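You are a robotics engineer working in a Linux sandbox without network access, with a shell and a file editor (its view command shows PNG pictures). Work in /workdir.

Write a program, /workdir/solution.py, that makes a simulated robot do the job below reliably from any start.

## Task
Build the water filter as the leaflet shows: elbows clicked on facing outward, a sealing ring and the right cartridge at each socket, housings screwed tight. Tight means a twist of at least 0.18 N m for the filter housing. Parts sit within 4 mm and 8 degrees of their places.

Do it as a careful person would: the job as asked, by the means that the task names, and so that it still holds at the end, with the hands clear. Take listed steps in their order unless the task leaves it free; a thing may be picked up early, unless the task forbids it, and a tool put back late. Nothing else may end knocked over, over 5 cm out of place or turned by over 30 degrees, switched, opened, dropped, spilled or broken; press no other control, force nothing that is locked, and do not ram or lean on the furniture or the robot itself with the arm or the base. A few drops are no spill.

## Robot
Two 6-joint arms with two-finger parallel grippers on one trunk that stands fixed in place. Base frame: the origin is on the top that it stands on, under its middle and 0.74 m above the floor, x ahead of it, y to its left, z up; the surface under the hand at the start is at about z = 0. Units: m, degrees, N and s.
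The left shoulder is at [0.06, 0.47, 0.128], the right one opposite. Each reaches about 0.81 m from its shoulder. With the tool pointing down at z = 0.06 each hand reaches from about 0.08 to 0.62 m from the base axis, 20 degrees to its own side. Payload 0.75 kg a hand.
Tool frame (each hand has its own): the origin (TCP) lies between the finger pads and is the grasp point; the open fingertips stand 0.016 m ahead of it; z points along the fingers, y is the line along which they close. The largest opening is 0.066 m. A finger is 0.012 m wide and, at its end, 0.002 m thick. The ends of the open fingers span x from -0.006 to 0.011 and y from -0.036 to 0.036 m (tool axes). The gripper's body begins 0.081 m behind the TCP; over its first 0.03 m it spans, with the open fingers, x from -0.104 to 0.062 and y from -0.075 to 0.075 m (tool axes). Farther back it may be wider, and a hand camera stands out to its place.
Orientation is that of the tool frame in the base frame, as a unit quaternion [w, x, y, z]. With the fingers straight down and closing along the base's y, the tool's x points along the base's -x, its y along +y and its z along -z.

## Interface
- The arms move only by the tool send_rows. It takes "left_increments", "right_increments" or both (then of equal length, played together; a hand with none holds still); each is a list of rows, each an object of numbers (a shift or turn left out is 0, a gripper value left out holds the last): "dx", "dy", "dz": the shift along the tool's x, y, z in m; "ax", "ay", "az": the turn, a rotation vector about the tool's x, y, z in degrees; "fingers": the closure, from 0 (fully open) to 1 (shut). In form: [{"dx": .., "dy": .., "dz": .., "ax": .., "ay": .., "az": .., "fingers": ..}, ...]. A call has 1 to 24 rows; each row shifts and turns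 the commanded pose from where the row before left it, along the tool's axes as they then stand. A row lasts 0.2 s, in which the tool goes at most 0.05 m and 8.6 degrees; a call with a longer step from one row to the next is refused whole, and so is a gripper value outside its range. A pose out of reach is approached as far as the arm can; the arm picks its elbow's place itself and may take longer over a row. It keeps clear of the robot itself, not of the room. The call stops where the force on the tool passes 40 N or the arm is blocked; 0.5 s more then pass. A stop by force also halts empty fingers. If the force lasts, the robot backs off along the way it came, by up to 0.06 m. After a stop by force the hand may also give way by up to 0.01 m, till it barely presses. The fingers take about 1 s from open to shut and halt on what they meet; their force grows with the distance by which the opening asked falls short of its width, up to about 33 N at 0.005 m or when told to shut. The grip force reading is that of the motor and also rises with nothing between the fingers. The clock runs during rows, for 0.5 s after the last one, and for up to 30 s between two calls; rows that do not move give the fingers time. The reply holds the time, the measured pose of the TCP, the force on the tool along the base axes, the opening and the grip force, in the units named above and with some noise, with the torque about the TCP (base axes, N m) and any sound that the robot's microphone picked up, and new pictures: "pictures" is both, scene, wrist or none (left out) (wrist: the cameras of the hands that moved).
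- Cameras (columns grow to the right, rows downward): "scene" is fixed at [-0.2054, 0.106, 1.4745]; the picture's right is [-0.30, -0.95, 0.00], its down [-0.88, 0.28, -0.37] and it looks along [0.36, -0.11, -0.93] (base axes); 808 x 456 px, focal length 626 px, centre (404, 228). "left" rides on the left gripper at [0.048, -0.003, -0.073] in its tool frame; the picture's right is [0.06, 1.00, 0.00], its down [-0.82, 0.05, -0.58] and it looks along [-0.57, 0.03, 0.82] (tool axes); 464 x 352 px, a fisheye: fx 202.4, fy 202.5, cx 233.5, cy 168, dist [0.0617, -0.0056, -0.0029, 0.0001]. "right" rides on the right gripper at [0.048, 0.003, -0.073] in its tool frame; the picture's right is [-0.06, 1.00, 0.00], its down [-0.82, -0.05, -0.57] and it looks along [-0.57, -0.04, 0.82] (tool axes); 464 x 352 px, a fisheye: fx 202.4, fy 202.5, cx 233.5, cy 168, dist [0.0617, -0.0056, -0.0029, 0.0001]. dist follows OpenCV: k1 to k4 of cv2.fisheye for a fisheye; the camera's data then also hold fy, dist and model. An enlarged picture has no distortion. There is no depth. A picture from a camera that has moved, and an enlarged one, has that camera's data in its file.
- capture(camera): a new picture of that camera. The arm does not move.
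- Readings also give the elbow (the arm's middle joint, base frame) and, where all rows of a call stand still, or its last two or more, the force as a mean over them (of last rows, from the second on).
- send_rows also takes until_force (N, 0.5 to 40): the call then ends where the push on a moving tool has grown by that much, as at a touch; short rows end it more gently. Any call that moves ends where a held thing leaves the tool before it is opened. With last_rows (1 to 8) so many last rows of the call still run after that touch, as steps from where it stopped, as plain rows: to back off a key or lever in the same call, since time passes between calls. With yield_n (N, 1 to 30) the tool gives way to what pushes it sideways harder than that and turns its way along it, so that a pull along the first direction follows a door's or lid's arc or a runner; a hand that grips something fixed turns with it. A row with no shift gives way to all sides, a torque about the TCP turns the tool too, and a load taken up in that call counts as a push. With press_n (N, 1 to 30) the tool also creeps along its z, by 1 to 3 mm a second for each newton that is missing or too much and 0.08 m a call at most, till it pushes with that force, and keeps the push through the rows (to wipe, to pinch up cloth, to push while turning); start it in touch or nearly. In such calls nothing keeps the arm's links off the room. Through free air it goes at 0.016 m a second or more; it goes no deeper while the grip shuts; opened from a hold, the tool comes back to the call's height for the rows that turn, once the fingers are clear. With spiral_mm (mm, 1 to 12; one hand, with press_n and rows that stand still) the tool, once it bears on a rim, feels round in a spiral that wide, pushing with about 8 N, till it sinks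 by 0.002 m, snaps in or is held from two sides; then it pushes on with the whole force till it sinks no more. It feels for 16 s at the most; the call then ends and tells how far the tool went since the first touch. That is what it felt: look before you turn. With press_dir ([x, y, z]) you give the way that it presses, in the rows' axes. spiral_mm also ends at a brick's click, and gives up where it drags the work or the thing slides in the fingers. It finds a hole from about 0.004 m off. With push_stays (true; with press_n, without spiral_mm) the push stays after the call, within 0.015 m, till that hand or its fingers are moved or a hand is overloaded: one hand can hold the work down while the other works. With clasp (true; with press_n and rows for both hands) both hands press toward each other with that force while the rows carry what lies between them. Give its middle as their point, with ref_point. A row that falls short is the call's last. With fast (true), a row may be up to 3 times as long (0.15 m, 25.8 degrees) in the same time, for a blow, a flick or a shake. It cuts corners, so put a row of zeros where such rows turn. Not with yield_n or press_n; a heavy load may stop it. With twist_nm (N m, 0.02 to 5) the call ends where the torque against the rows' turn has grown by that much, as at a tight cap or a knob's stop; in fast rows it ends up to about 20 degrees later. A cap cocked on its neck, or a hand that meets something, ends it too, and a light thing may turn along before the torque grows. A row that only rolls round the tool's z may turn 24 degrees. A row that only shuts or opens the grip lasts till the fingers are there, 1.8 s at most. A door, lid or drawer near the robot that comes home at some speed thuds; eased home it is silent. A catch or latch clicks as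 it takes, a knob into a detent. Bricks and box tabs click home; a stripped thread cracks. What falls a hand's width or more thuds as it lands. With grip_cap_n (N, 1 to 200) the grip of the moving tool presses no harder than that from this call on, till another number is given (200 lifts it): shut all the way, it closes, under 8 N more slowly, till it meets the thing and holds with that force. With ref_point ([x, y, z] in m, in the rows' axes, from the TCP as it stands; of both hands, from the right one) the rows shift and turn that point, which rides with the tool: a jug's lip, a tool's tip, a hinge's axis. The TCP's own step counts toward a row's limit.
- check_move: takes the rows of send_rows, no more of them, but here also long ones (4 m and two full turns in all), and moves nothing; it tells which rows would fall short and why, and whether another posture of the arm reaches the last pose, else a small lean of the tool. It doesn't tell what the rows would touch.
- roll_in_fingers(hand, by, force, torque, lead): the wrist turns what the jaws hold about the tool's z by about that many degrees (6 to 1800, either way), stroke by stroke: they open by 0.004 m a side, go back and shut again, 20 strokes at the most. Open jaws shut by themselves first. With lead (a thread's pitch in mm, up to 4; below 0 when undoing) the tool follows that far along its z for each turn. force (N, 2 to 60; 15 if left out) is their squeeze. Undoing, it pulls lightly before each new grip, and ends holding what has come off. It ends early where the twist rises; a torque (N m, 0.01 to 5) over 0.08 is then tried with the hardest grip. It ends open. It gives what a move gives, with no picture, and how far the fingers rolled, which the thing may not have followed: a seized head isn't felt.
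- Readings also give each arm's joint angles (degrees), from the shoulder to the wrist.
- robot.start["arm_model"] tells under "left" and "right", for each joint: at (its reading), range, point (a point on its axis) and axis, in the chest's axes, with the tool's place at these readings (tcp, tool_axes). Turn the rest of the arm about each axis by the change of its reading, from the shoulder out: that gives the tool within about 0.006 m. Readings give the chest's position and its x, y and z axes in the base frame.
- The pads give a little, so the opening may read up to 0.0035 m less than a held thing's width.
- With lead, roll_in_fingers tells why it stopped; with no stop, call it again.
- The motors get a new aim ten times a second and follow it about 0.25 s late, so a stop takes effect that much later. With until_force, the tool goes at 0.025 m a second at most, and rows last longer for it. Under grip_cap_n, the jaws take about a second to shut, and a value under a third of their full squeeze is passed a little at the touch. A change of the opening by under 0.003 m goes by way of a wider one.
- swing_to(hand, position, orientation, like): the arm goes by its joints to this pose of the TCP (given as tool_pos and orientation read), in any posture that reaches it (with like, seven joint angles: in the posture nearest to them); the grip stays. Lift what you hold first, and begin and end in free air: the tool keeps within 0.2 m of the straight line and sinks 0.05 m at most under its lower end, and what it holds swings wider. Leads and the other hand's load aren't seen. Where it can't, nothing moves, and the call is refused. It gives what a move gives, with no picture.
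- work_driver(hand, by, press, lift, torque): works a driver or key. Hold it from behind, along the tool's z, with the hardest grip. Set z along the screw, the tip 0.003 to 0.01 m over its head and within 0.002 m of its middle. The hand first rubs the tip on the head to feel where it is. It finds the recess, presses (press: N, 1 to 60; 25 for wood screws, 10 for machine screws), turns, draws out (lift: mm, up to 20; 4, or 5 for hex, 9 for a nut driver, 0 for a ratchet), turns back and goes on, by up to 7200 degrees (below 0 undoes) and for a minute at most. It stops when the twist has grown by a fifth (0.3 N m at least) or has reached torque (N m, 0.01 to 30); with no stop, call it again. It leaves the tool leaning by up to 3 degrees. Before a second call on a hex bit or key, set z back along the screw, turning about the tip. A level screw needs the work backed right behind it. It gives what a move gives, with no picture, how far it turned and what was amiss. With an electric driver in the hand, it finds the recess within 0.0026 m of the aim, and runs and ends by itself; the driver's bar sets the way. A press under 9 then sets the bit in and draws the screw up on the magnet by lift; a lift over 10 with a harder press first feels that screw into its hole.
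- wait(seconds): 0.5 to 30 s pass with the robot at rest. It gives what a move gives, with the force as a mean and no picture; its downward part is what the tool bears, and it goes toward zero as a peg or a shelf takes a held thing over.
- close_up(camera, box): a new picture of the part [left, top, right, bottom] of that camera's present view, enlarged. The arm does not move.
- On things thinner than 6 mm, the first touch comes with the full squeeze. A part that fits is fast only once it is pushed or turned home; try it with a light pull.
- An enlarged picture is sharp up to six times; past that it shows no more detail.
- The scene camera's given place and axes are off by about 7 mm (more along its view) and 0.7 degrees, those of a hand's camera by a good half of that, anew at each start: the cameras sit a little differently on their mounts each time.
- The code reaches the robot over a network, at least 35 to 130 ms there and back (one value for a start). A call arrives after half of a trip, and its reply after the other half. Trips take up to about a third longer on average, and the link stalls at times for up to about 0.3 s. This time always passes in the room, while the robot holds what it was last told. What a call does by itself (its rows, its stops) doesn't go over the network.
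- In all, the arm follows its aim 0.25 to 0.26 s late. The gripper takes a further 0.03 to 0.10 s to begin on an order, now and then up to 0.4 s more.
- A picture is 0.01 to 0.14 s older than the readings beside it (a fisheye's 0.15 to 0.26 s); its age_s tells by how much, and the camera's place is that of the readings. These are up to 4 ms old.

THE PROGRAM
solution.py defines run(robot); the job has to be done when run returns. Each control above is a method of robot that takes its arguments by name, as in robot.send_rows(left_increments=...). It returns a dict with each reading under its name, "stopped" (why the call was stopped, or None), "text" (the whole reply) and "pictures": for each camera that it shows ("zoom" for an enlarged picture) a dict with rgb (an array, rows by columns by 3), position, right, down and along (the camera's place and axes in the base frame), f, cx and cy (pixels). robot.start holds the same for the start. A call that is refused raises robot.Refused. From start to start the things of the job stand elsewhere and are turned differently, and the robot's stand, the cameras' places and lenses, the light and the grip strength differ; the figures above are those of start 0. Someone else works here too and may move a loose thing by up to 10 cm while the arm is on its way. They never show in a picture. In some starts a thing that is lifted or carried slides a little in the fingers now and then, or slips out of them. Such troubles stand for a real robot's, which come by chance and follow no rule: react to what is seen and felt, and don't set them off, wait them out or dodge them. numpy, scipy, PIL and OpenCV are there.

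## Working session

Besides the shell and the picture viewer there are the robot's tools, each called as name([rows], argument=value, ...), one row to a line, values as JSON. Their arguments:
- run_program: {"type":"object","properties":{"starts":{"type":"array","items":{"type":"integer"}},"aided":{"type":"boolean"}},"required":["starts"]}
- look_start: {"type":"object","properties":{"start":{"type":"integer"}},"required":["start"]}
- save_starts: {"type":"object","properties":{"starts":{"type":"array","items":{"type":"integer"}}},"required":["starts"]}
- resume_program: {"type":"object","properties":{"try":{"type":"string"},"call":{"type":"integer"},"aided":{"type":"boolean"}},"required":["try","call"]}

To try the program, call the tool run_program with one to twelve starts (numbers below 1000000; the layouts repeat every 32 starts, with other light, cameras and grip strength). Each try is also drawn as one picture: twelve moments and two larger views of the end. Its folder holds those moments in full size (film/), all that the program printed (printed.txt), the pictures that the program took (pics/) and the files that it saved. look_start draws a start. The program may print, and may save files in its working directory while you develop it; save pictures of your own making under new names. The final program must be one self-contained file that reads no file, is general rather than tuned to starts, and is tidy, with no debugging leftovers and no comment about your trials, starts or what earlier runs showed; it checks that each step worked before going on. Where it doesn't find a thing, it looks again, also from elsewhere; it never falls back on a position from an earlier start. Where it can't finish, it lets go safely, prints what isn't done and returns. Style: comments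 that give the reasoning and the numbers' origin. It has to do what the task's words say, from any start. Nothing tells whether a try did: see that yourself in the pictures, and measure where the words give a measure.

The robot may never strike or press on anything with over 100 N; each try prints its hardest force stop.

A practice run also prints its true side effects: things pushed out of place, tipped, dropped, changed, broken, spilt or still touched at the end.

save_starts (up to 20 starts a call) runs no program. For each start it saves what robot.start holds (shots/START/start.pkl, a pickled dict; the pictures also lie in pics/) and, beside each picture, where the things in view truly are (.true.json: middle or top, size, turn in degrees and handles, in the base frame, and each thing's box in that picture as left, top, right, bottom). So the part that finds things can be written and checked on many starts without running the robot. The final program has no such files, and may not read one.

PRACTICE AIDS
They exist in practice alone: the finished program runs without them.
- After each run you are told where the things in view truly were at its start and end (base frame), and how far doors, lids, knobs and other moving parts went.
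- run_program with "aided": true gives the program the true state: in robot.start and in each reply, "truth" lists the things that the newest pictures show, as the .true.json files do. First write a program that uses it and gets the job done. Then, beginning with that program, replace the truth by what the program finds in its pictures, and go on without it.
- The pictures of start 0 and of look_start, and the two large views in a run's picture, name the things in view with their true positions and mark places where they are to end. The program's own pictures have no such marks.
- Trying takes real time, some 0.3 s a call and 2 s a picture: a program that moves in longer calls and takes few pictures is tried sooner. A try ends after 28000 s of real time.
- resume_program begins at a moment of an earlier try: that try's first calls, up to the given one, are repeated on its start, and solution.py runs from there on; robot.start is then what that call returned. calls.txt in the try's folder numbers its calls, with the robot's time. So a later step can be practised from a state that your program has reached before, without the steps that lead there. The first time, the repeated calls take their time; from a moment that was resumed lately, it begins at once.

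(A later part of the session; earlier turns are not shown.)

View /workdir/runs/004_start24/pics/001_zoom.png

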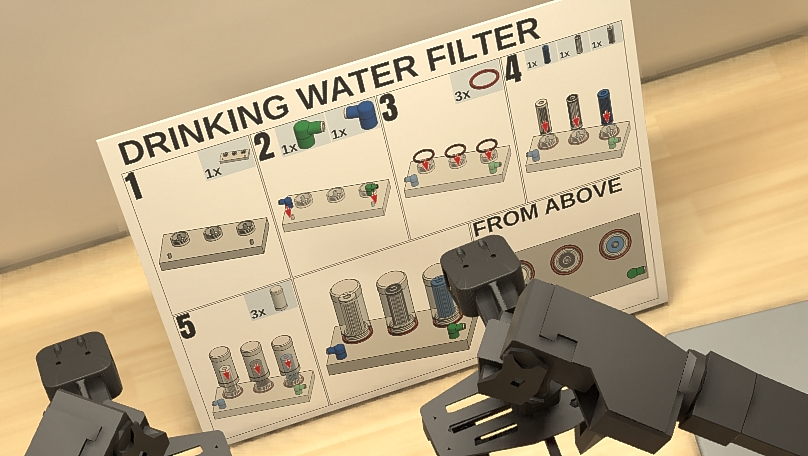

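View /workdir/runs/004_start24/pics/002_zoom.png

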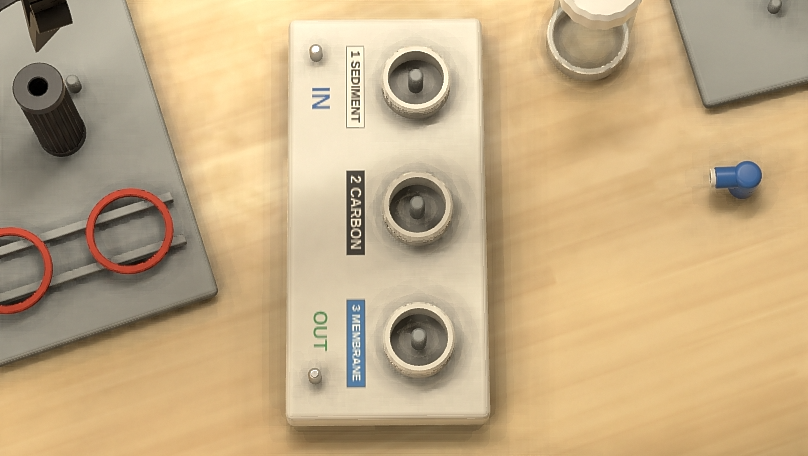

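View /workdir/runs/004_start24/pics/005_zoom.png

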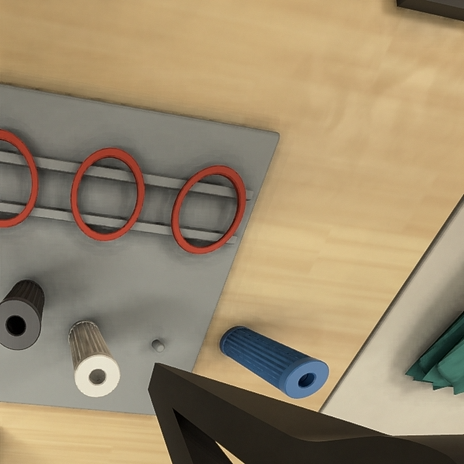

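View /workdir/runs/004_start24/film.png

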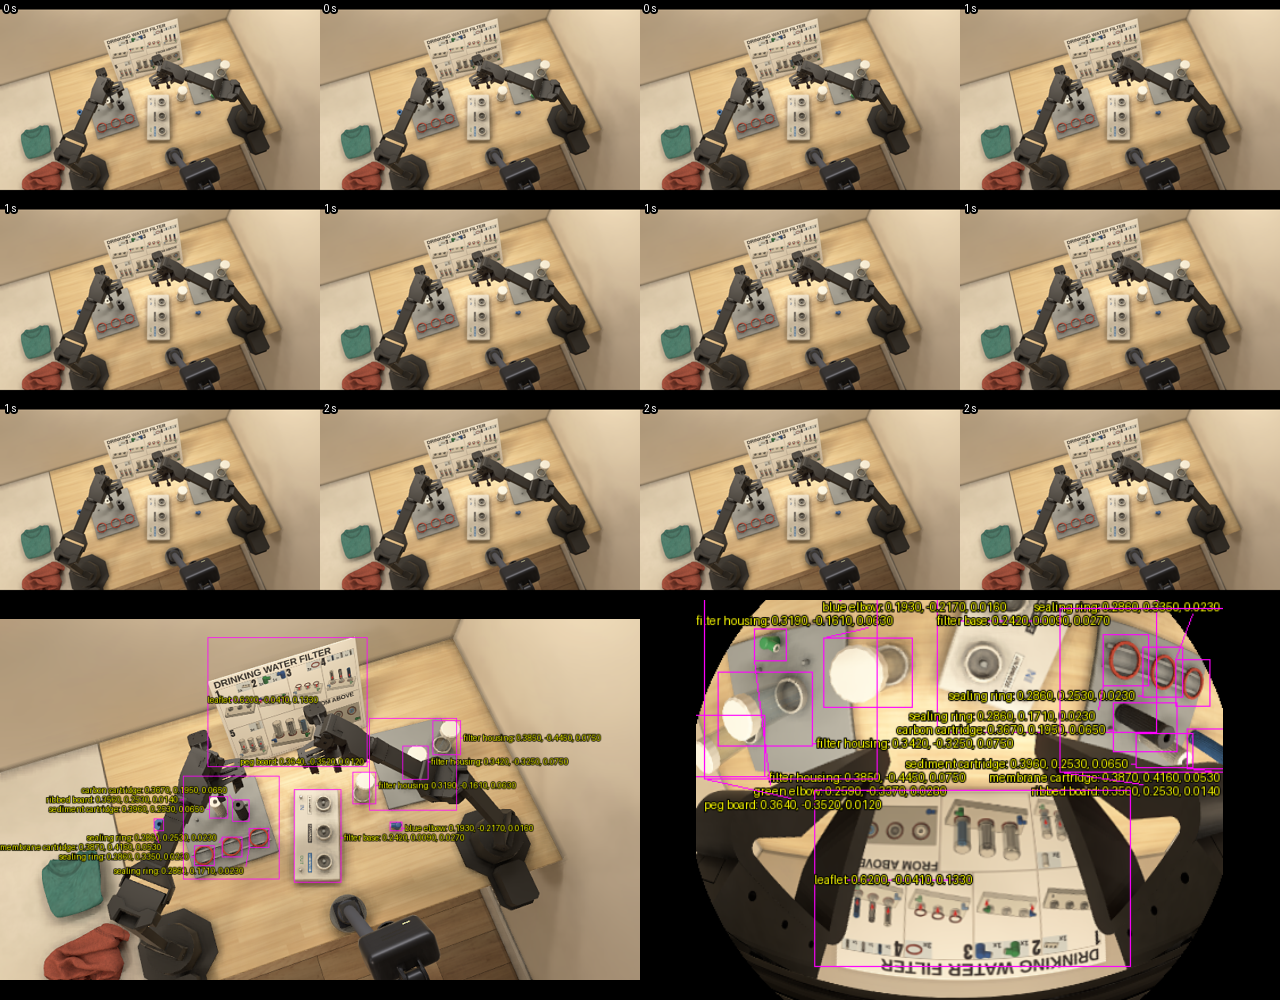

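```bash
cd /workdir; mkdir -p dev; cat > dev/kin0.py <<'E'
import numpy as np, cv2, pickle, os
from scipy.spatial.transform import Rotation as Rot
def rot(v): return Rot.from_rotvec(v).as_matrix()
def rx(a): return rot([np.radians(a),0,0])
def ry(a): return rot([0,np.radians(a),0])
def rz(a): return rot([0,0,np.radians(a)])
def quat(q): return Rot.from_quat([q[1],q[2],q[3],q[0]]).as_matrix()
DOWN=np.diag([-1.,1,-1])
SH={'left':np.array([.06,.47,.128]),'right':np.array([.06,-.47,.128])}
def joints(r,side):
    a=np.array(r[side+'_joint angles'])[[0,1,3,4,5,6]]
    return a*([-1,1,1,-1,1,-1] if side=='left' else 1)
def fk(q,side,L=.2):
    R=rz(q[0])@ry(q[1]); e=SH[side]+R@[.06,0,.3]
    R=R@ry(q[2]); w=e+R@[0,0,.3]
    R=R@rz(q[3])@ry(q[4])@rz(q[5])
    return w+R@[0,0,L],R
def pose(r,side): return np.array(r[side+'_tool_pos']),quat(r[side+'_orientation'])
def rows_to(p0,R0,p1,R1,step=.03,turn=7,minrows=1):
    w=Rot.from_matrix(R0.T@R1).as_rotvec()
    n=int(max(minrows,np.ceil(np.linalg.norm(p1-p0)/step),np.ceil(np.degrees(np.linalg.norm(w))/turn)))
    rows=[];R=R0
    for i in range(n):
        d=R.T@(p1-p0)/n; a=np.degrees(w/n)
        rows.append(dict(zip(('dx','dy','dz','ax','ay','az'),map(float,[*d,*a])))); R=R@rot(w/n)
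    return rows
class Rig:
    def __init__(s,robot): s.robot=robot; s.r=robot.start; s.log=[]
    def rows(s,side,rows,**kw):
        for i in range(0,len(rows),24):
            s.r=s.robot.send_rows(**{side+'_increments':rows[i:i+24]},**kw)
            if s.r['stopped']: print('STOP',s.r['stopped']); break
        return s.r
    def go(s,side,p,R,it=1,step=.03,**kw):
        for k in range(it):
            p0,R0=pose(s.r,side); s.rows(side,rows_to(p0,R0,np.array(p,float),R,step),**kw)
        return s.err(side,p,R)
    def err(s,side,p,R):
        p0,R0=pose(s.r,side); return np.round((p0-p)*1000,1),np.round(np.degrees(Rot.from_matrix(R0@R.T).as_rotvec()),1)
    def snap(s,side,tag=''):
        c=s.robot.capture(camera=side)
        s.log.append(dict(side=side,tag=tag,r={k:v for k,v in s.r.items() if k not in('pictures',)},pic=c['pictures'][side],truth=c.get('truth')))
        return c
    def save(s): pickle.dump(s.log,open('log.pkl','wb'))
E
python3 - <<'E'
import sys; sys.path.insert(0,'/workdir/dev')
from kin0 import *
for i in range(6):
    d=pickle.load(open(f'/workdir/shots/{i}/start.pkl','rb'))
    for side in('left','right'):
        p,R=fk(joints(d,side),side); p0,R0=pose(d,side)
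        c=d['pictures'][side]; Rc=np.array([c['right'],c['down'],c['along']]).T
        print(i,side,np.round((p-p0)*1000,1),np.round(np.degrees(Rot.from_matrix(R.T@R0).as_rotvec()),2),np.round(R0.T@(c['position']-p0),4),np.round(Rot.from_matrix(R0.T@Rc).as_rotvec(degrees=True),2),c['f'],c['cx'],c['cy'],c['dist'])
E
cat > solution.py <<'E'
import sys,os; sys.path.insert(0,'/workdir/dev')
print(os.getcwd(), os.listdir('.'), os.path.exists('/workdir/dev/kin0.py'))
from kin0 import *
def run(robot):
    g=Rig(robot); s='right'
    p,R=pose(g.r,s)
    for k in range(3):
        g.rows(s,[{}]); print('still',g.err(s,p,R))
    for k in range(12):
        g.rows(s,[{'dx':.001}]); print('dx',k+1,g.err(s,p,R),g.r[s+'_contact_force'])
    for k in range(12):
        g.rows(s,[{'dx':-.001}]); print('-dx',11-k,g.err(s,p,R),g.r[s+'_contact_force'])
    for k in range(10):
        g.rows(s,[{'dz':.001}]); print('dz',k+1,g.err(s,p,R),g.r[s+'_contact_force'])
    for k in range(10):
        g.rows(s,[{'dz':-.001}]); print('-dz',9-k,g.err(s,p,R),g.r[s+'_contact_force'])
    for P in ([.25,-.1,.2],[.3,0,.15],[.2,-.3,.25],[.45,-.45,.25]):
        for k in range(5): print(P,g.go(s,P,DOWN),g.r[s+'_contact_force'])
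        for k in range(2):
            g.r=robot.wait(seconds=2); print(' wait',g.err(s,P,DOWN),g.r[s+'_contact_force'])
    print(robot.check_move(right_increments=[{'dx':-.5}])['text'])
    print(robot.capture(camera='right').keys())
E
```

```text
0 left [ 0.2 -0.6 -0.5] [ 0.08 -0.07 -0.07] [ 0.0485 -0.003  -0.0719] [-28.15 -26.51  83.65] 202.4 233.5 168.0 [ 0.0617 -0.0056 -0.0029  0.0001]
0 right [ 0.1  0.3 -0.1] [-0.05 -0.04 -0.01] [ 0.0483  0.0032 -0.0729] [-26.85 -28.66  90.29] 202.4 233.5 168.0 [ 0.0617 -0.0056 -0.0029  0.0001]
1 left [ 0.1 -0.6 -0.1] [-0.03  0.01 -0.07] [ 0.0474 -0.0036 -0.0717] [-28.15 -26.52  83.74] 202.4 233.5 168.0 [ 0.0617 -0.0056 -0.0029  0.0001]
1 right [ 0.1  0.3 -0.6] [-0.01 -0.14 -0.02] [ 0.0476  0.0022 -0.0729] [-26.89 -28.59  90.35] 202.4 233.5 168.0 [ 0.0617 -0.0056 -0.0029  0.0001]
2 left [ 0.2 -0.5 -0.2] [ 0.02 -0.11 -0.07] [ 0.0468 -0.0029 -0.0716] [-28.02 -26.29  83.7 ] 202.4 233.5 168.0 [ 0.0617 -0.0056 -0.0029  0.0001]
2 right [ 0.1  0.1 -0.8] [-0.04 -0.12 -0.03] [ 0.0468  0.0027 -0.0726] [-26.78 -28.43  90.32] 202.4 233.5 168.0 [ 0.0617 -0.0056 -0.0029  0.0001]
3 left [ 0.2 -0.4 -0.2] [-0.06 -0.08  0.04] [ 0.0486 -0.0024 -0.0717] [-28.11 -26.45  83.52] 202.4 233.5 168.0 [ 0.0617 -0.0056 -0.0029  0.0001]
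3 right [ 0.2  0.1 -0.3] [-0.   -0.02  0.07] [ 0.0481  0.0034 -0.0729] [-26.9  -28.51  90.17] 202.4 233.5 168.0 [ 0.0617 -0.0056 -0.0029  0.0001]
4 left [ 0.5 -0.4 -0.4] [-0.05 -0.07 -0.08] [ 0.0468 -0.0021 -0.0717] [-28.   -26.46  83.7 ] 202.4 233.5 168.0 [ 0.0617 -0.0056 -0.0029  0.0001]
4 right [ 0.3  0.4 -0.6] [-0.02 -0.09  0.09] [ 0.047   0.0031 -0.0728] [-26.73 -28.52  90.29] 202.4 233.5 168.0 [ 0.0617 -0.0056 -0.0029  0.0001]
5 left [ 0.5 -0.3 -0.5] [ 0.   -0.12  0.03] [ 0.0482 -0.0035 -0.0718] [-28.03 -26.36  83.61] 202.4 233.5 168.0 [ 0.0617 -0.0056 -0.0029  0.0001]
5 right [ 0.3  0.5 -0.6] [-0.1  -0.05  0.06] [ 0.0483  0.0029 -0.0729] [-26.8  -28.59  90.23] 202.4 233.5 168.0 [ 0.0617 -0.0056 -0.0029  0.0001]
```

run_program(starts=[24])

```text
start 24: the program ran to its end; ended at 78 s after 77 calls; force stops 0; side effects: none; picture: runs/005_start24/film.png
truly, at the start (base frame, m): filter base middle [0.242, 0.009, 0.027], turned 162.0 degrees; sealing ring middle [0.286, 0.335, 0.023], turned 90.0 degrees; sediment cartridge middle [0.396, 0.253, 0.065], turned 90.0 degrees; sealing ring middle [0.286, 0.253, 0.023], turned 90.0 degrees; carbon cartridge middle [0.367, 0.195, 0.065], turned 63.0 degrees; sealing ring middle [0.286, 0.171, 0.023], turned 90.0 degrees; membrane cartridge middle [0.387, 0.416, 0.053], turned 114.0 degrees; filter housing middle [0.319, -0.161, 0.063], turned 89.0 degrees; filter housing middle [0.342, -0.325, 0.075], turned -5.0 degrees; filter housing middle [0.385, -0.445, 0.075], turned -126.0 degrees; blue elbow middle [0.193, -0.217, 0.016], turned -106.0 degrees; green elbow middle [0.259, -0.337, 0.028], turned 57.0 degrees; ribbed board middle [0.356, 0.253, 0.014], turned -90.0 degrees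; leaflet middle [0.62, -0.041, 0.133], turned -89.0 degrees; peg board middle [0.364, -0.352, 0.012], turned -94.0 degrees
truly, at the end (base frame, m): filter base middle [0.242, 0.009, 0.027], turned 162.0 degrees; sealing ring middle [0.286, 0.335, 0.023], turned 90.0 degrees; sediment cartridge middle [0.396, 0.253, 0.065], turned 90.0 degrees; sealing ring middle [0.286, 0.253, 0.023], turned 90.0 degrees; carbon cartridge middle [0.367, 0.195, 0.065], turned 63.0 degrees; sealing ring middle [0.286, 0.171, 0.023], turned 90.0 degrees; membrane cartridge middle [0.387, 0.416, 0.053], turned 114.0 degrees; filter housing middle [0.319, -0.161, 0.063], turned 89.0 degrees; filter housing middle [0.342, -0.325, 0.075], turned -5.0 degrees; filter housing middle [0.385, -0.445, 0.075], turned -126.0 degrees; blue elbow middle [0.193, -0.217, 0.016], turned -106.0 degrees; green elbow middle [0.259, -0.337, 0.028], turned 57.0 degrees; ribbed board middle [0.356, 0.253, 0.014], turned -90.0 degrees; peg board middle [0.364, -0.352, 0.012], turned -94.0 degrees; leaflet middle [0.62, -0.041, 0.133], turned -89.0 degrees
.6, -0.1, -0.9]), array([ 0.1,  0. , -0.3])) [1.9, 4.4, 1.0]
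[0.25, -0.1, 0.2] (array([-0.7, -0.2, -1.2]), array([-0.1,  0. , -0.2])) [1.8, 1.6, -0.7]
[0.25, -0.1, 0.2] (array([-1.3,  0.1, -0.3]), array([0.1, 0.1, 0.3])) [2.1, 3.1, 0.3]
[0.25, -0.1, 0.2] (array([-1.3, -1. ,  0.5]), array([-0.3,  0.1,  0.2])) [-0.2, 0.1, -1.8]
 wait (array([-1.2, -1. ,  1.1]), array([-0.2,  0. ,  0.2])) [0.0, 0.1, -1.9]
 wait (array([-1.3, -0.8,  1.8]), array([-0.1,  0. ,  0.2])) [-0.9, 0.1, -1.1]
[0.3, 0, 0.15] (array([-0.3, -1.5,  6.8]), array([ 0.2, -0.2,  0.1])) [-3.4, -5.4, -2.4]
[0.3, 0, 0.15] (array([1.3, 1.9, 4.4]), array([ 0.8, -0.5,  0.1])) [0.3, -0.9, 1.7]
[0.3, 0, 0.15] (array([1.3, 0.9, 0.6]), array([ 0.3, -0.2, -0.3])) [-0.2, 1.5, 1.4]
[0.3, 0, 0.15] (array([ 0.4, -1.1, -3.1]), array([-0.3,  0.1, -0.3])) [0.8, 0.3, 1.1]
[0.3, 0, 0.15] (array([-0.4, -2. , -2.9]), array([-0.6,  0.3,  0. ])) [-2.8, -5.8, -2.9]
 wait (array([-0.4, -1.7, -2.7]), array([-0.6,  0.3,  0. ])) [-2.4, -3.9, -1.4]
 wait (array([-0.2, -1.3, -2.5]), array([-0.5,  0.3,  0. ])) [-1.9, -3.3, -0.9]
[0.2, -0.3, 0.25] (array([ 2.2,  2.9, -0.5]), array([ 0.7, -0.1,  0.5])) [2.2, 1.4, 1.4]
[0.2, -0.3, 0.25] (array([ 0.2, -1.7,  0.2]), array([ 0.1, -0.1,  0. ])) [1.6, 2.2, 1.8]
[0.2, -0.3, 0.25] (array([-1.8, -1.6,  0.2]), array([-0.2,  0.1,  0. ])) [-0.1, -1.3, -0.2]
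[0.2, -0.3, 0.25] (array([-1.6, -1.1,  0. ]), array([0. , 0.3, 0. ])) [-1.5, 0.0, -0.9]
[0.2, -0.3, 0.25] (array([-0.7, -0.7, -0.9]), array([-0.3,  0.3,  0. ])) [-0.9, -1.9, -1.5]
 wait (array([-0.2, -0.1, -0.8]), array([-0.1,  0.1,  0. ])) [-0.9, -0.6, -0.3]
 wait (array([-0.1,  0.1, -0.6]), array([-0.1,  0.1,  0. ])) [-1.3, -0.3, -0.3]
[0.45, -0.45, 0.25] (array([-1.6,  0.6, -1.4]), array([ 0.3,  0.2, -0.2])) [-3.7, 0.1, -2.0]
[0.45, -0.45, 0.25] (array([0.9, 0.6, 0.7]), array([0.3, 0.2, 0. ])) [-4.3, -0.1, -2.5]
[0.45, -0.45, 0.25] (array([ 1.7, -1. ,  0.6]), array([-0.1,  0. , -0.1])) [0.9, -0.1, 0.3]
[0.45, -0.45, 0.25] (array([ 1.6, -0.1, -1.6]), array([-0.1,  0. , -0.1])) [4.2, -0.4, 2.3]
[0.45, -0.45, 0.25] (array([ 1.3,  0. , -2.1]), array([-0.1,  0.1, -0.1])) [4.4, -0.2, 1.0]
 wait (array([ 1.1, -0.2, -2.1]), array([-0.1,  0.1, -0.1])) [3.7, 1.3, 1.1]
 wait (array([ 0.8, -0.1, -2.1]), array([-0.1,  0.2,  0. ])) [3.7, -0.3, 1.0]
right hand would fall short: row 1 (row 1: the arm is stretched; short by 0.377 m and 0.0 degrees; no clear posture reaches the last pose from here)
dict_keys(['stopped', 'text', 'taken', 'pictures'])
```

```bash
cd /workdir; head -52 runs/005_start24/printed.txt | sed 's/array//g'; ls runs/005_start24
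```

```text
/workdir/runs/005_start24 ['.link', 'solution.py', 'printed.txt', 'pics'] True
still (([ 0. , -0.6,  1.5]), ([-0.1, -0. ,  0. ]))
still (([ 0. , -0.6,  1.5]), ([-0.1, -0. ,  0. ]))
still (([ 0. , -0.5,  1.5]), ([-0.1, -0. ,  0. ]))
dx 1 (([ 0. , -0.5,  1.5]), ([-0.1, -0. ,  0. ])) [1.4, 2.4, 1.2]
dx 2 (([-0.6,  0. ,  1.5]), ([-0.1, -0. ,  0. ])) [0.5, -1.3, 0.4]
dx 3 (([-1.1,  0.2, -3.5]), ([-0.6,  0.2,  0. ])) [2.6, 5.4, 2.1]
dx 4 (([-1.4,  0.2, -6.1]), ([-0.6,  0.3,  0. ])) [5.3, 6.2, 2.2]
dx 5 (([-2.5,  0.9, -6. ]), ([-0.6,  0.3,  0. ])) [3.9, 4.5, 2.5]
dx 6 (([-3.5,  0.9, -8.5]), ([-0.9,  0.6, -0.1])) [5.3, 6.6, 2.3]
dx 7 (([-4.8,  1. , -8.3]), ([-0.9,  0.6, -0.1])) [5.2, 6.5, 2.1]
dx 8 (([-5.1,  0.9, -8.3]), ([-0.9,  0.6,  0. ])) [5.3, 5.8, 2.4]
dx 9 (([-6.6,  1.1, -8.3]), ([-0.9,  0.6, -0.1])) [4.7, 6.8, 2.8]
dx 10 (([-7.8,  1.1, -8. ]), ([-0.9,  0.6,  0. ])) [4.9, 7.8, 2.7]
dx 11 (([-7.9,  1. , -8.4]), ([-0.8,  0.5,  0. ])) [5.6, 7.1, 3.3]
dx 12 (([-9.5,  1.3, -7.5]), ([-0.8,  0.5,  0. ])) [5.1, 7.9, 3.0]
-dx 11 (([-9.6,  1.2, -7.5]), ([-0.8,  0.5,  0. ])) [4.5, 6.3, 3.0]
-dx 10 (([-9.6,  1.2, -7.4]), ([-0.8,  0.5,  0. ])) [3.2, 5.3, 2.0]
-dx 9 (([-9.6,  1.2, -7.2]), ([-0.8,  0.5,  0. ])) [-0.7, -0.7, -3.3]
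-dx 8 (([-9.1,  1.1, -6.4]), ([-0.7,  0.3,  0. ])) [-0.9, -1.9, -1.0]
-dx 7 (([-8.4,  0.9, -4.8]), ([-0.6,  0.2,  0. ])) [-1.8, -2.0, -2.7]
-dx 6 (([-7.8,  1. , -1.5]), ([-0.3, -0. ,  0. ])) [-2.6, -3.5, -2.4]
-dx 5 (([-6.7,  0.3, -0.9]), ([-0.2, -0. ,  0. ])) [-3.6, -3.5, -3.6]
-dx 4 (([-6.3,  0.2, -0.1]), ([-0.1, -0.1,  0. ])) [-3.2, -4.2, -2.8]
-dx 3 (([-4.4, -0.1,  2.7]), ([ 0.1, -0.3,  0. ])) [-3.1, -5.2, -2.6]
-dx 2 (([-4. , -0.3,  2.7]), ([ 0.1, -0.3,  0. ])) [-2.2, -2.8, -1.9]
-dx 1 (([-2.7, -1. ,  2.7]), ([ 0.1, -0.3,  0. ])) [-3.3, -5.3, -2.9]
-dx 0 (([-2.1, -0.5,  2.1]), ([ 0.1, -0.3,  0. ])) [-3.9, -6.0, -2.9]
dz 1 (([-1.8,  0. ,  1.6]), ([ 0.1, -0.1,  0. ])) [-4.5, -6.4, -2.7]
dz 2 (([-1.3,  0. ,  1.6]), ([ 0.2, -0.2,  0. ])) [0.6, 1.0, 1.5]
dz 3 (([-1.2,  0.2,  1.3]), ([ 0.2, -0.2,  0. ])) [0.7, 0.7, 1.1]
dz 4 (([-0.7,  0.6,  0.2]), ([ 0.3, -0.2, -0. ])) [1.7, 1.9, 2.3]
dz 5 (([-0.6,  0.6, -2.7]), ([ 0.1, -0.1,  0. ])) [2.2, 3.6, 2.0]
dz 6 (([-0.8,  0.6, -5.1]), ([-0.1, -0.1,  0. ])) [2.1, 3.7, 2.8]
dz 7 (([-0.6,  0.9, -7. ]), ([-0.1, -0.1,  0. ])) [2.3, 4.3, 2.3]
dz 8 (([-0.3,  0.9, -8.4]), ([-0.1, -0.1,  0. ])) [2.9, 3.6, 1.1]
dz 9 (([-0.1,  1.3, -9.8]), ([-0.1, -0.1,  0. ])) [2.6, 3.2, 1.3]
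dz 10 (([-0.1,  1.3, -9.9]), ([-0.1, -0.1,  0. ])) [3.1, 3.9, 3.3]
-dz 9 (([ -0.1,   1.3, -10. ]), ([-0.1, -0.1,  0. ])) [2.3, 3.9, 2.2]
-dz 8 (([-0.2,  1.1, -9.9]), ([-0.2, -0. ,  0. ])) [-1.4, -2.3, -1.6]
-dz 7 (([-0.7,  0.3, -9.8]), ([-0.3,  0.1,  0. ])) [-2.5, -4.0, -3.0]
-dz 6 (([-0.6,  0.3, -9.7]), ([-0.3,  0.1,  0. ])) [-2.1, -3.2, -2.0]
-dz 5 (([-0.7,  0.1, -6.8]), ([-0.2, -0. ,  0. ])) [-3.3, -3.5, -2.6]
-dz 4 (([-0.8,  0.1, -5.6]), ([-0.2, -0. ,  0. ])) [-3.4, -4.1, -3.9]
-dz 3 (([-0.8, -0.3, -4.2]), ([-0.2, -0. ,  0. ])) [-3.7, -4.4, -2.8]
-dz 2 (([-1. , -0.5, -2.3]), ([-0.1, -0.1,  0. ])) [-3.8, -3.8, -2.2]
-dz 1 (([-1.2, -0.4, -1.5]), ([-0.1, -0.1,  0. ])) [-3.6, -3.9, -3.0]
-dz 0 (([-1.3, -0.6, -0.1]), ([-0.1, -0.1,  0. ])) [-4.2, -5.5, -3.5]
[0.25, -0.1, 0.2] (([ 2.5,  2. , -2.6]), ([-0.5,  0.2,  0.1])) [1.8, 4.7, 0.4]
[0.25, -0.1, 0.2] (([ 0.6, -0.1, -0.9]), ([ 0.1,  0. , -0.3])) [1.9, 4.4, 1.0]
[0.25, -0.1, 0.2] (([-0.7, -0.2, -1.2]), ([-0.1,  0. , -0.2])) [1.8, 1.6, -0.7]
[0.25, -0.1, 0.2] (([-1.3,  0.1, -0.3]), ([0.1, 0.1, 0.3])) [2.1, 3.1, 0.3]
calls.txt
film
film.png
pics
printed.txt
solution.py
```

```bash
cd /workdir; cat >> dev/kin0.py <<'E'
LIM=np.array([[-175,175],[-104,70],[2,178],[-175,175],[-105,126],[-175,175.]])
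def ik(p,R,side,L=.2):
    w=p-L*R[:,2]-SH[side]; q1=np.degrees(np.arctan2(w[1],w[0])); r=np.hypot(w[0],w[1]); d=np.hypot(r,w[2])
    a=np.hypot(.06,.3); b=.3; off=np.degrees(np.arctan2(.06,.3))
    c=(d*d-a*a-b*b)/(2*a*b)
    if abs(c)>1: return None
    e=np.arccos(c); q2=np.degrees(np.arctan2(r,w[2])-np.arctan2(b*np.sin(e),a+b*np.cos(e)))-off; q3=np.degrees(e)+off
    M=(rz(q1)@ry(q2+q3)).T@R
    q5=np.degrees(np.arccos(np.clip(M[2,2],-1,1))); q4=np.degrees(np.arctan2(M[1,2],M[0,2])); q6=np.degrees(np.arctan2(M[2,1],-M[2,0]))
    if abs(q4)>90: q4,q5,q6=(q4+360)%360-180,-q5,(q6+360)%360-180
    q=np.array([q1,q2,q3,q4,q5,q6])
    return q if np.all((q>=LIM[:,0]+2)&(q<=LIM[:,1]-2)) else None
def tool(az,tilt=0,roll=0): return rz(az)@ry(-tilt)@DOWN@rz(roll)
def jgo(g,side,p,R,it=1):
    q0=joints(g.r,side); q1=ik(np.array(p,float),R,side)
    if q1 is None: print('no ik',p); return False
    n=int(np.abs(q1-q0).max()/4)+1
    P=[pose(g.r,side)]+[fk(q0+(q1-q0)*k/n,side) for k in range(1,n+1)]
    rows=[]
    for a,b in zip(P,P[1:]): rows+=rows_to(*a,*b,step=.048,turn=8.4)
    g.rows(side,rows+[{}]*2)
    if it>1: g.go(side,p,R,it-1)
    return True
def zoom(g,side,P,rad,tag=''):
    c=g.robot.capture(camera=side)['pictures'][side]
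    v=np.array([c['right'],c['down'],c['along']])@(np.array(P)-c['position']); d=np.linalg.norm(v)
    if side=='scene': u=np.array([c['cx'],c['cy']])+c['f']*v[:2]/v[2]
    else:
        th=np.arccos(v[2]/d); u=np.array([c['cx'],c['cy']])+c['f']*th*(1+.0617*th*th)*v[:2]/np.linalg.norm(v[:2])
    h=c['f']*rad/d; H,W=c['rgb'].shape[:2]
    box=[int(max(0,u[0]-h)),int(max(0,u[1]-h)),int(min(W,u[0]+h)),int(min(H,u[1]+h))]
    z=g.robot.close_up(camera=side,box=box)
    g.log.append(dict(side=side,tag=tag,r={k:v for k,v in g.r.items() if k!='pictures'},pic=c,zoom=z['pictures']['zoom'],box=box))
E
cat > solution.py <<'E'
import sys,os; sys.path.insert(0,'/workdir/dev')
from kin0 import *
def run(robot):
    g=Rig(robot)
    T={t['name']:np.array(t['centre']) for t in robot.start['truth']}
    B=T['filter base']; rng=np.random.default_rng(1)
    park={'left':([.2,.35,.28],tool(-40)),'right':([.2,-.35,.28],tool(40))}
    for s in park: jgo(g,s,*park[s])
    zoom(g,'scene',B,.16,'scene')
    for s in ('right','left'):
        n=0
        while n<22:
            tilt=rng.uniform(-25,45); v=B-SH[s]; az=np.degrees(np.arctan2(v[1],v[0]))+rng.uniform(-50,50); roll=rng.uniform(-100,100)
            R=tool(az,tilt,roll); d=rng.uniform(.2,.32)
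            look=R@np.array([-np.sin(np.radians(12)),0,np.cos(np.radians(12))])
            p=B-d*look-R@[.048,0,-.073]
            if p[2]<.17 or ik(p,R,s) is None or abs(ik(p,R,s)[4])<20: continue
            jgo(g,s,p,R); g.r=robot.wait(seconds=.5); g.snap(s,'cal'); n+=1
        jgo(g,s,*park[s])
    g.save()
E
```

```text
(no output)
```

run_program(starts=[21], aided=true)

```text
start 21: the program ran to its end; ended at 325 s after 158 calls; force stops 0; side effects: none; picture: runs/006_start21/film.png
truly, at the start (base frame, m): filter base middle [0.286, 0.008, 0.027], turned 6.0 degrees; sealing ring middle [0.248, 0.348, 0.023], turned 88.0 degrees; sediment cartridge middle [0.354, 0.262, 0.065], turned 88.0 degrees; sealing ring middle [0.244, 0.266, 0.023], turned 88.0 degrees; carbon cartridge middle [0.425, 0.179, 0.065], turned 113.0 degrees; sealing ring middle [0.241, 0.184, 0.023], turned 88.0 degrees; membrane cartridge middle [0.358, 0.384, 0.065], turned 161.0 degrees; filter housing middle [0.476, -0.299, 0.075], turned -88.0 degrees; filter housing middle [0.354, -0.379, 0.075], turned 94.0 degrees; filter housing middle [0.445, -0.504, 0.063], turned -98.0 degrees; blue elbow middle [0.313, -0.313, 0.028], turned -41.0 degrees; green elbow middle [0.271, -0.398, 0.028], turned 133.0 degrees; ribbed board middle [0.314, 0.264, 0.014], turned -92.0 degrees; leaflet middle [0.622, -0.043, 0.133], turned -89.0 degrees; peg board middle [0.366, -0.348, 0.012], turned -87.0 degrees
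truly, at the end (base frame, m): filter base middle [0.286, 0.008, 0.027], turned 6.0 degrees; sealing ring middle [0.248, 0.348, 0.023], turned 88.0 degrees; sediment cartridge middle [0.354, 0.262, 0.065], turned 88.0 degrees; sealing ring middle [0.244, 0.266, 0.023], turned 88.0 degrees; carbon cartridge middle [0.425, 0.179, 0.065], turned 113.0 degrees; sealing ring middle [0.241, 0.184, 0.023], turned 88.0 degrees; membrane cartridge middle [0.358, 0.384, 0.065], turned 161.0 degrees; filter housing middle [0.476, -0.299, 0.075], turned -88.0 degrees; filter housing middle [0.354, -0.379, 0.075], turned 94.0 degrees; filter housing middle [0.445, -0.504, 0.063], turned -98.0 degrees; blue elbow middle [0.313, -0.313, 0.028], turned -41.0 degrees; green elbow middle [0.271, -0.398, 0.028], turned 133.0 degrees; ribbed board middle [0.314, 0.264, 0.014], turned -92.0 degrees; peg board middle [0.366, -0.348, 0.012], turned -87.0 degrees; red t-shirt middle [0.114, 0.692, 0.02], its own corners (two of the hem, then the upper outer ends) [[0.07, 0.713, 0.001], [0.101, 0.709, 0.002], [0.052, 0.722, 0.003], [0.144, 0.638, 0.001]], the middle of its top edge [0.121, 0.761, 0.002], 28% lying open
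```

```bash
cd /workdir; cat runs/006_start21/printed.txt | head; cat > tmp/mont.py <<'E'
import cv2,numpy as np
def montage(ims,cols,path,scale=1):
    ims=[cv2.resize(i,None,fx=scale,fy=scale,interpolation=cv2.INTER_AREA) if scale!=1 else i for i in ims]
    h=max(i.shape[0] for i in ims); w=max(i.shape[1] for i in ims)
    rows=(len(ims)+cols-1)//cols; M=np.zeros((rows*h,cols*w,3),np.uint8)
    for k,i in enumerate(ims): M[k//cols*h:k//cols*h+i.shape[0],k%cols*w:k%cols*w+i.shape[1]]=i
    cv2.imwrite(path,M[:,:,::-1])
E
python3 - <<'E'
import sys,pickle; sys.path[:0]=['/workdir/tmp']
from mont import *
L=pickle.load(open('/workdir/runs/006_start21/log.pkl','rb'))
cv2.imwrite('/workdir/tmp/a.png',L[0]['zoom']['rgb'][:,:,::-1])
montage([L[i]['pic']['rgb'] for i in (1,2,3,24,25,26)],3,'/workdir/tmp/b.png')
E
```

```text
(no output)
```

View /workdir/tmp/b.png

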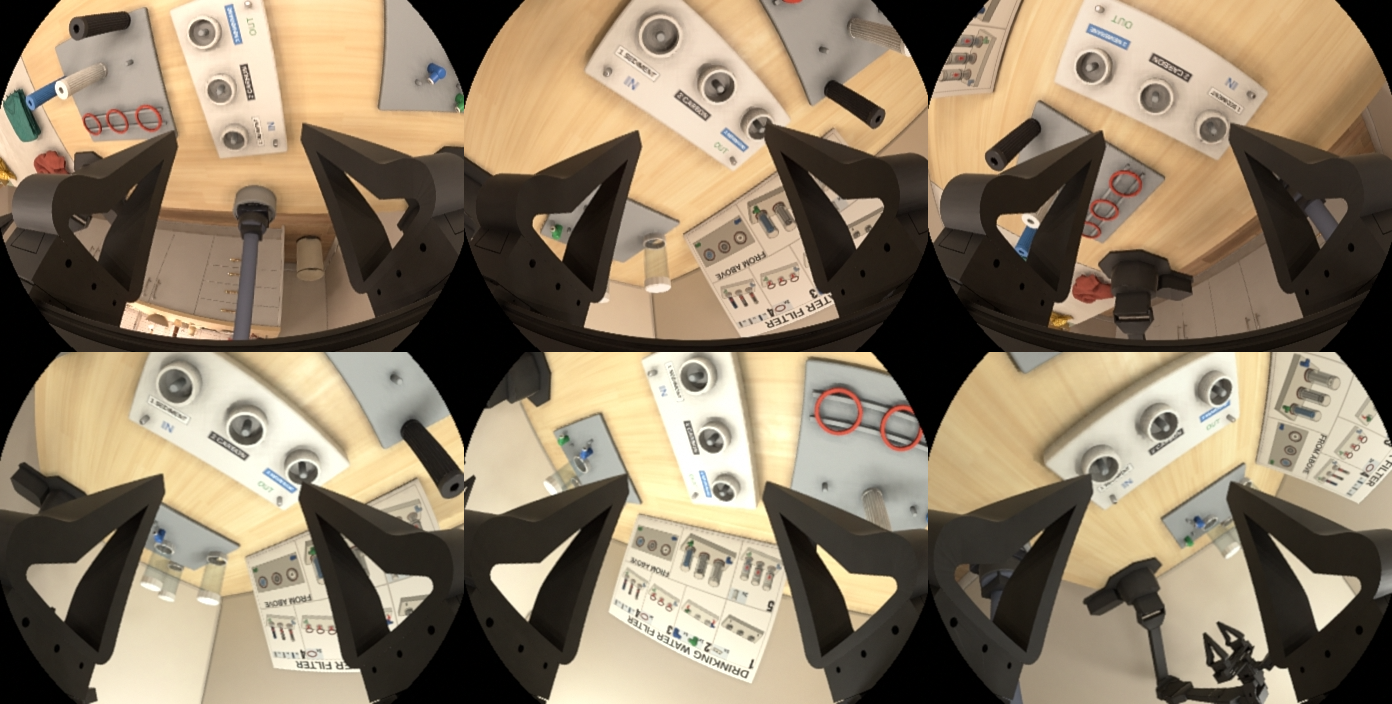

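```bash
cd /workdir; cat > dev/cam0.py <<'E'
import numpy as np, cv2
from kin0 import *
class Cam:
    def __init__(s,pic):
        s.rgb=pic['rgb']; s.p=np.array(pic['position'],float); R=np.array([pic['right'],pic['down'],pic['along']],float).T
        u,_,v=np.linalg.svd(R); s.R=u@v
        s.f=np.array([pic['f'],pic.get('fy',pic['f'])]); s.c=np.array([pic['cx'],pic['cy']]); s.k=pic.get('dist')
    def pix(s,v):
        if s.k is None: return s.c+s.f*v[...,:2]/v[...,2:]
        r=np.hypot(v[...,0],v[...,1])+1e-12; t=np.arctan2(r,v[...,2]); t2=t*t; k=s.k
        return s.c+s.f*v[...,:2]*(t*(1+t2*(k[0]+t2*(k[1]+t2*(k[2]+t2*k[3]))))/r)[...,None]
    def project(s,P): return s.pix((np.asarray(P)-s.p)@s.R)
    def rays(s,u):
        m=(np.asarray(u,float)-s.c)/s.f
        if s.k is None: v=np.concatenate([m,np.ones_like(m[...,:1])],-1)
        else:
            d=np.linalg.norm(m,axis=-1)+1e-12; t=d.copy(); k=s.k
            for _ in range(8): t2=t*t; t=d/(1+t2*(k[0]+t2*(k[1]+t2*(k[2]+t2*k[3]))))
            v=np.concatenate([m*(np.sin(t)/d)[...,None],np.cos(t)[...,None]],-1)
        return v/np.linalg.norm(v,axis=-1,keepdims=True)
    def onplane(s,u,z):
        d=s.rays(u)@s.R.T; return s.p+d*((z-s.p[2])/d[...,2])[...,None]
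    def rectify(s,o,R,xs,ys):
        X,Y=np.meshgrid(xs,ys); P=o+X[...,None]*R[:,0]+Y[...,None]*R[:,1]; u=s.project(P).astype(np.float32)
        return cv2.remap(s.rgb,u[...,0],u[...,1],cv2.INTER_CUBIC)
E
python3 - <<'E'
import sys,pickle; sys.path[:0]=['/workdir/tmp','/workdir/dev']
from mont import *; from cam0 import *
L=pickle.load(open('/workdir/runs/006_start21/log.pkl','rb'))
c=Cam(L[0]['zoom']); print(c.f,c.rgb.shape)
xs=np.arange(-.16,.16,.00025); ys=-np.arange(-.085,.085,.00025)
im=c.rectify(np.array([.286,.008,.030]),rz(6),xs,ys)
cv2.imwrite('/workdir/tmp/a.png',im[:,:,::-1])
E
cat > solution.py <<'E'
import sys,os; sys.path.insert(0,'/workdir/dev')
from kin0 import *
def look(g,s,P,az,el,d,rad,tag):
    # camera on top of the gripper or below it, whichever reaches
    P=np.array(P)
    for roll in (0,160,-160,140,-140):
      for off in (15,25,5):
        R0=tool(az,0,roll); lk=np.array([-np.sin(np.radians(off)),0,np.cos(np.radians(off))])
        want=rz(az)@np.array([np.cos(np.radians(el)),0,-np.sin(np.radians(el))])
        a=R0@lk; ax=np.cross(a,want); R=rot(ax/np.linalg.norm(ax)*np.arccos(a@want))@R0
        p=P-d*want-R@[.048,0,-.073]
        q=ik(p,R,s)
        if q is not None and abs(q[4])>12 and p[2]>.06:
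            p0,R0=pose(g.r,s)
            jgo(g,s,p+[0,0,.0],R); zoom(g,s,P,rad,tag); return
    print('fail',tag)
def run(robot):
    g=Rig(robot)
    T={t['name']:np.array(t['centre']) for t in robot.start['truth']}
    B=T['filter base']
    park={'left':([.2,.35,.28],tool(-40)),'right':([.2,-.35,.28],tool(40))}
    for s in park: jgo(g,s,*park[s])
    s='right'
    def b(x,y,z): return np.array([B[0],B[1],0])+rz(6)@[x,y,z]
    look(g,s,b(-.085,.02,.04),60,35,.17,.05,'sock')
    look(g,s,b(-.085,.02,.04),60,85,.2,.05,'sock')
    look(g,s,b(-.11,-.045,.04),60,30,.16,.025,'stem')
    look(g,s,b(-.0,0,.03),90,88,.28,.15,'base')
    jgo(g,s,*park[s])
    look(g,s,T['green elbow'],30,60,.17,.03,'elbow')
    look(g,s,T['green elbow'],30,88,.17,.03,'elbow')
    look(g,s,T['blue elbow'],60,40,.17,.03,'elbow')
    jgo(g,s,*park[s])
    look(g,s,[.354,-.379,.075],20,45,.25,.09,'housing')
    jgo(g,s,*park[s])
    for w in (1,.5,.2,0):
        g.rows(s,[{'fingers':w}]*6); print(w,g.r[s+'_grip_width'],g.r[s+'_grasp_force']); g.snap(s,'fingers')
    g.save()
E
```

```text
[1629.2 1629.2] (456, 808, 3)
```

run_program(starts=[21], aided=true)

```text
start 21: the program ran to its end; ended at 74 s after 40 calls; force stops 0; side effects: none; picture: runs/007_start21/film.png
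truly, at the start (base frame, m): filter base middle [0.286, 0.008, 0.027], turned 6.0 degrees; sealing ring middle [0.248, 0.348, 0.023], turned 88.0 degrees; sediment cartridge middle [0.354, 0.262, 0.065], turned 88.0 degrees; sealing ring middle [0.244, 0.266, 0.023], turned 88.0 degrees; carbon cartridge middle [0.425, 0.179, 0.065], turned 113.0 degrees; sealing ring middle [0.241, 0.184, 0.023], turned 88.0 degrees; membrane cartridge middle [0.358, 0.384, 0.065], turned 161.0 degrees; filter housing middle [0.476, -0.299, 0.075], turned -88.0 degrees; filter housing middle [0.354, -0.379, 0.075], turned 94.0 degrees; filter housing middle [0.445, -0.504, 0.063], turned -98.0 degrees; blue elbow middle [0.313, -0.313, 0.028], turned -41.0 degrees; green elbow middle [0.271, -0.398, 0.028], turned 133.0 degrees; ribbed board middle [0.314, 0.264, 0.014], turned -92.0 degrees; leaflet middle [0.622, -0.043, 0.133], turned -89.0 degrees; peg board middle [0.366, -0.348, 0.012], turned -87.0 degrees
truly, at the end (base frame, m): filter base middle [0.286, 0.008, 0.027], turned 6.0 degrees; sealing ring middle [0.248, 0.348, 0.023], turned 88.0 degrees; sediment cartridge middle [0.354, 0.262, 0.065], turned 88.0 degrees; sealing ring middle [0.244, 0.266, 0.023], turned 88.0 degrees; carbon cartridge middle [0.425, 0.179, 0.065], turned 113.0 degrees; sealing ring middle [0.241, 0.184, 0.023], turned 88.0 degrees; membrane cartridge middle [0.358, 0.384, 0.065], turned 161.0 degrees; filter housing middle [0.476, -0.299, 0.075], turned -88.0 degrees; filter housing middle [0.351, -0.376, 0.075], turned 82.0 degrees; filter housing middle [0.445, -0.504, 0.063], turned -98.0 degrees; blue elbow middle [0.313, -0.313, 0.028], turned -41.0 degrees; green elbow middle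 [0.271, -0.398, 0.028], turned 133.0 degrees; ribbed board middle [0.314, 0.264, 0.014], turned -92.0 degrees; peg board middle [0.366, -0.348, 0.012], turned -87.0 degrees; red t-shirt middle [0.114, 0.692, 0.02], its own corners (two of the hem, then the upper outer ends) [[0.07, 0.713, 0.001], [0.101, 0.709, 0.002], [0.052, 0.722, 0.003], [0.144, 0.638, 0.001]], the middle of its top edge [0.121, 0.761, 0.002], 28% lying open
1 0.0002 23.7
0.5 0.0332 0.0
0.2 0.0528 0.0
0 0.066 0.0
```

View /workdir/tmp/a.png

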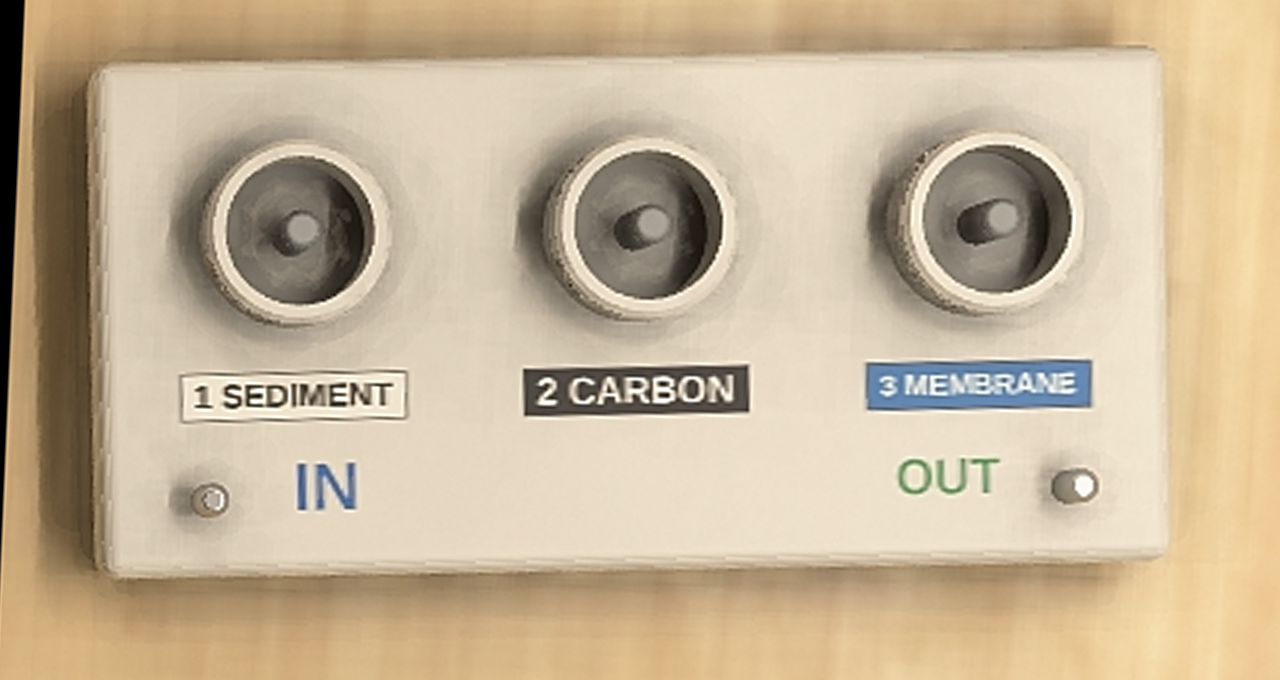

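```bash
cd /workdir; python3 - <<'E'
import sys,pickle; sys.path[:0]=['/workdir/tmp','/workdir/dev']
from mont import *; from cam0 import *
L=pickle.load(open('/workdir/runs/007_start21/log.pkl','rb'))
montage([l['zoom']['rgb'] for l in L if 'zoom' in l]+[L[-4]['pic']['rgb']],3,'/workdir/tmp/b.png')
for l in L:
    if 'zoom' in l: print(l['tag'],l['box'],{k:np.round(v,3) for k,v in l['zoom'].items() if k!='rgb'})
E
```

```text
sock [173, 32, 292, 151] {'position': array([ 0.127, -0.099,  0.139]), 'right': array([-0.844,  0.535,  0.031]), 'down': array([0.158, 0.194, 0.968]), 'along': array([ 0.512,  0.822, -0.248]), 'f': np.float64(656.1), 'cx': np.float64(236.0), 'cy': np.float64(519.2), 'age_s': np.float64(0.223)}
sock [180, 44, 283, 147] {'position': array([0.187, 0.008, 0.236]), 'right': array([-0.835,  0.551, -0.014]), 'down': array([0.494, 0.76 , 0.421]), 'along': array([ 0.243,  0.345, -0.907]), 'f': np.float64(780.4), 'cx': np.float64(241.0), 'cy': np.float64(545.2), 'age_s': np.float64(0.228)}
stem [204, 67, 268, 131] {'position': array([ 0.111, -0.166,  0.118]), 'right': array([-0.838,  0.544,  0.041]), 'down': array([0.132, 0.13 , 0.983]), 'along': array([ 0.529,  0.829, -0.181]), 'f': np.float64(1303.3), 'cx': np.float64(214.2), 'cy': np.float64(704.0), 'age_s': np.float64(0.23)}
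base [131, 0, 346, 204] {'position': array([ 0.283, -0.003,  0.312]), 'right': array([ 0.953,  0.304, -0.005]), 'down': array([ 0.291, -0.906,  0.308]), 'along': array([ 0.089, -0.295, -0.951]), 'f': np.float64(314.1), 'cx': np.float64(218.4), 'cy': np.float64(384.2), 'age_s': np.float64(0.222)}
elbow [198, 61, 269, 132] {'position': array([ 0.196, -0.439,  0.175]), 'right': array([-0.453,  0.891,  0.016]), 'down': array([0.578, 0.281, 0.766]), 'along': array([ 0.678,  0.356, -0.642]), 'f': np.float64(1165.3), 'cx': np.float64(231.8), 'cy': np.float64(673.0), 'age_s': np.float64(0.243)}
elbow [197, 64, 268, 136] {'position': array([ 0.261, -0.399,  0.197]), 'right': array([-0.443,  0.896, -0.016]), 'down': array([0.828, 0.415, 0.377]), 'along': array([ 0.344,  0.154, -0.926]), 'f': np.float64(1158.3), 'cx': np.float64(238.1), 'cy': np.float64(648.1), 'age_s': np.float64(0.216)}
elbow [194, 59, 266, 131] {'position': array([ 0.247, -0.422,  0.137]), 'right': array([-0.844,  0.534,  0.043]), 'down': array([0.217, 0.268, 0.939]), 'along': array([ 0.49 ,  0.802, -0.342]), 'f': np.float64(1137.8), 'cx': np.float64(253.8), 'cy': np.float64(673.5), 'age_s': np.float64(0.216)}
housing [159, 21, 303, 166] {'position': array([ 0.187, -0.437,  0.254]), 'right': array([-0.302,  0.953,  0.04 ]), 'down': array([0.409, 0.092, 0.908]), 'along': array([ 0.861,  0.29 , -0.417]), 'f': np.float64(525.1), 'cx': np.float64(240.5), 'cy': np.float64(468.9), 'age_s': np.float64(0.228)}
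```

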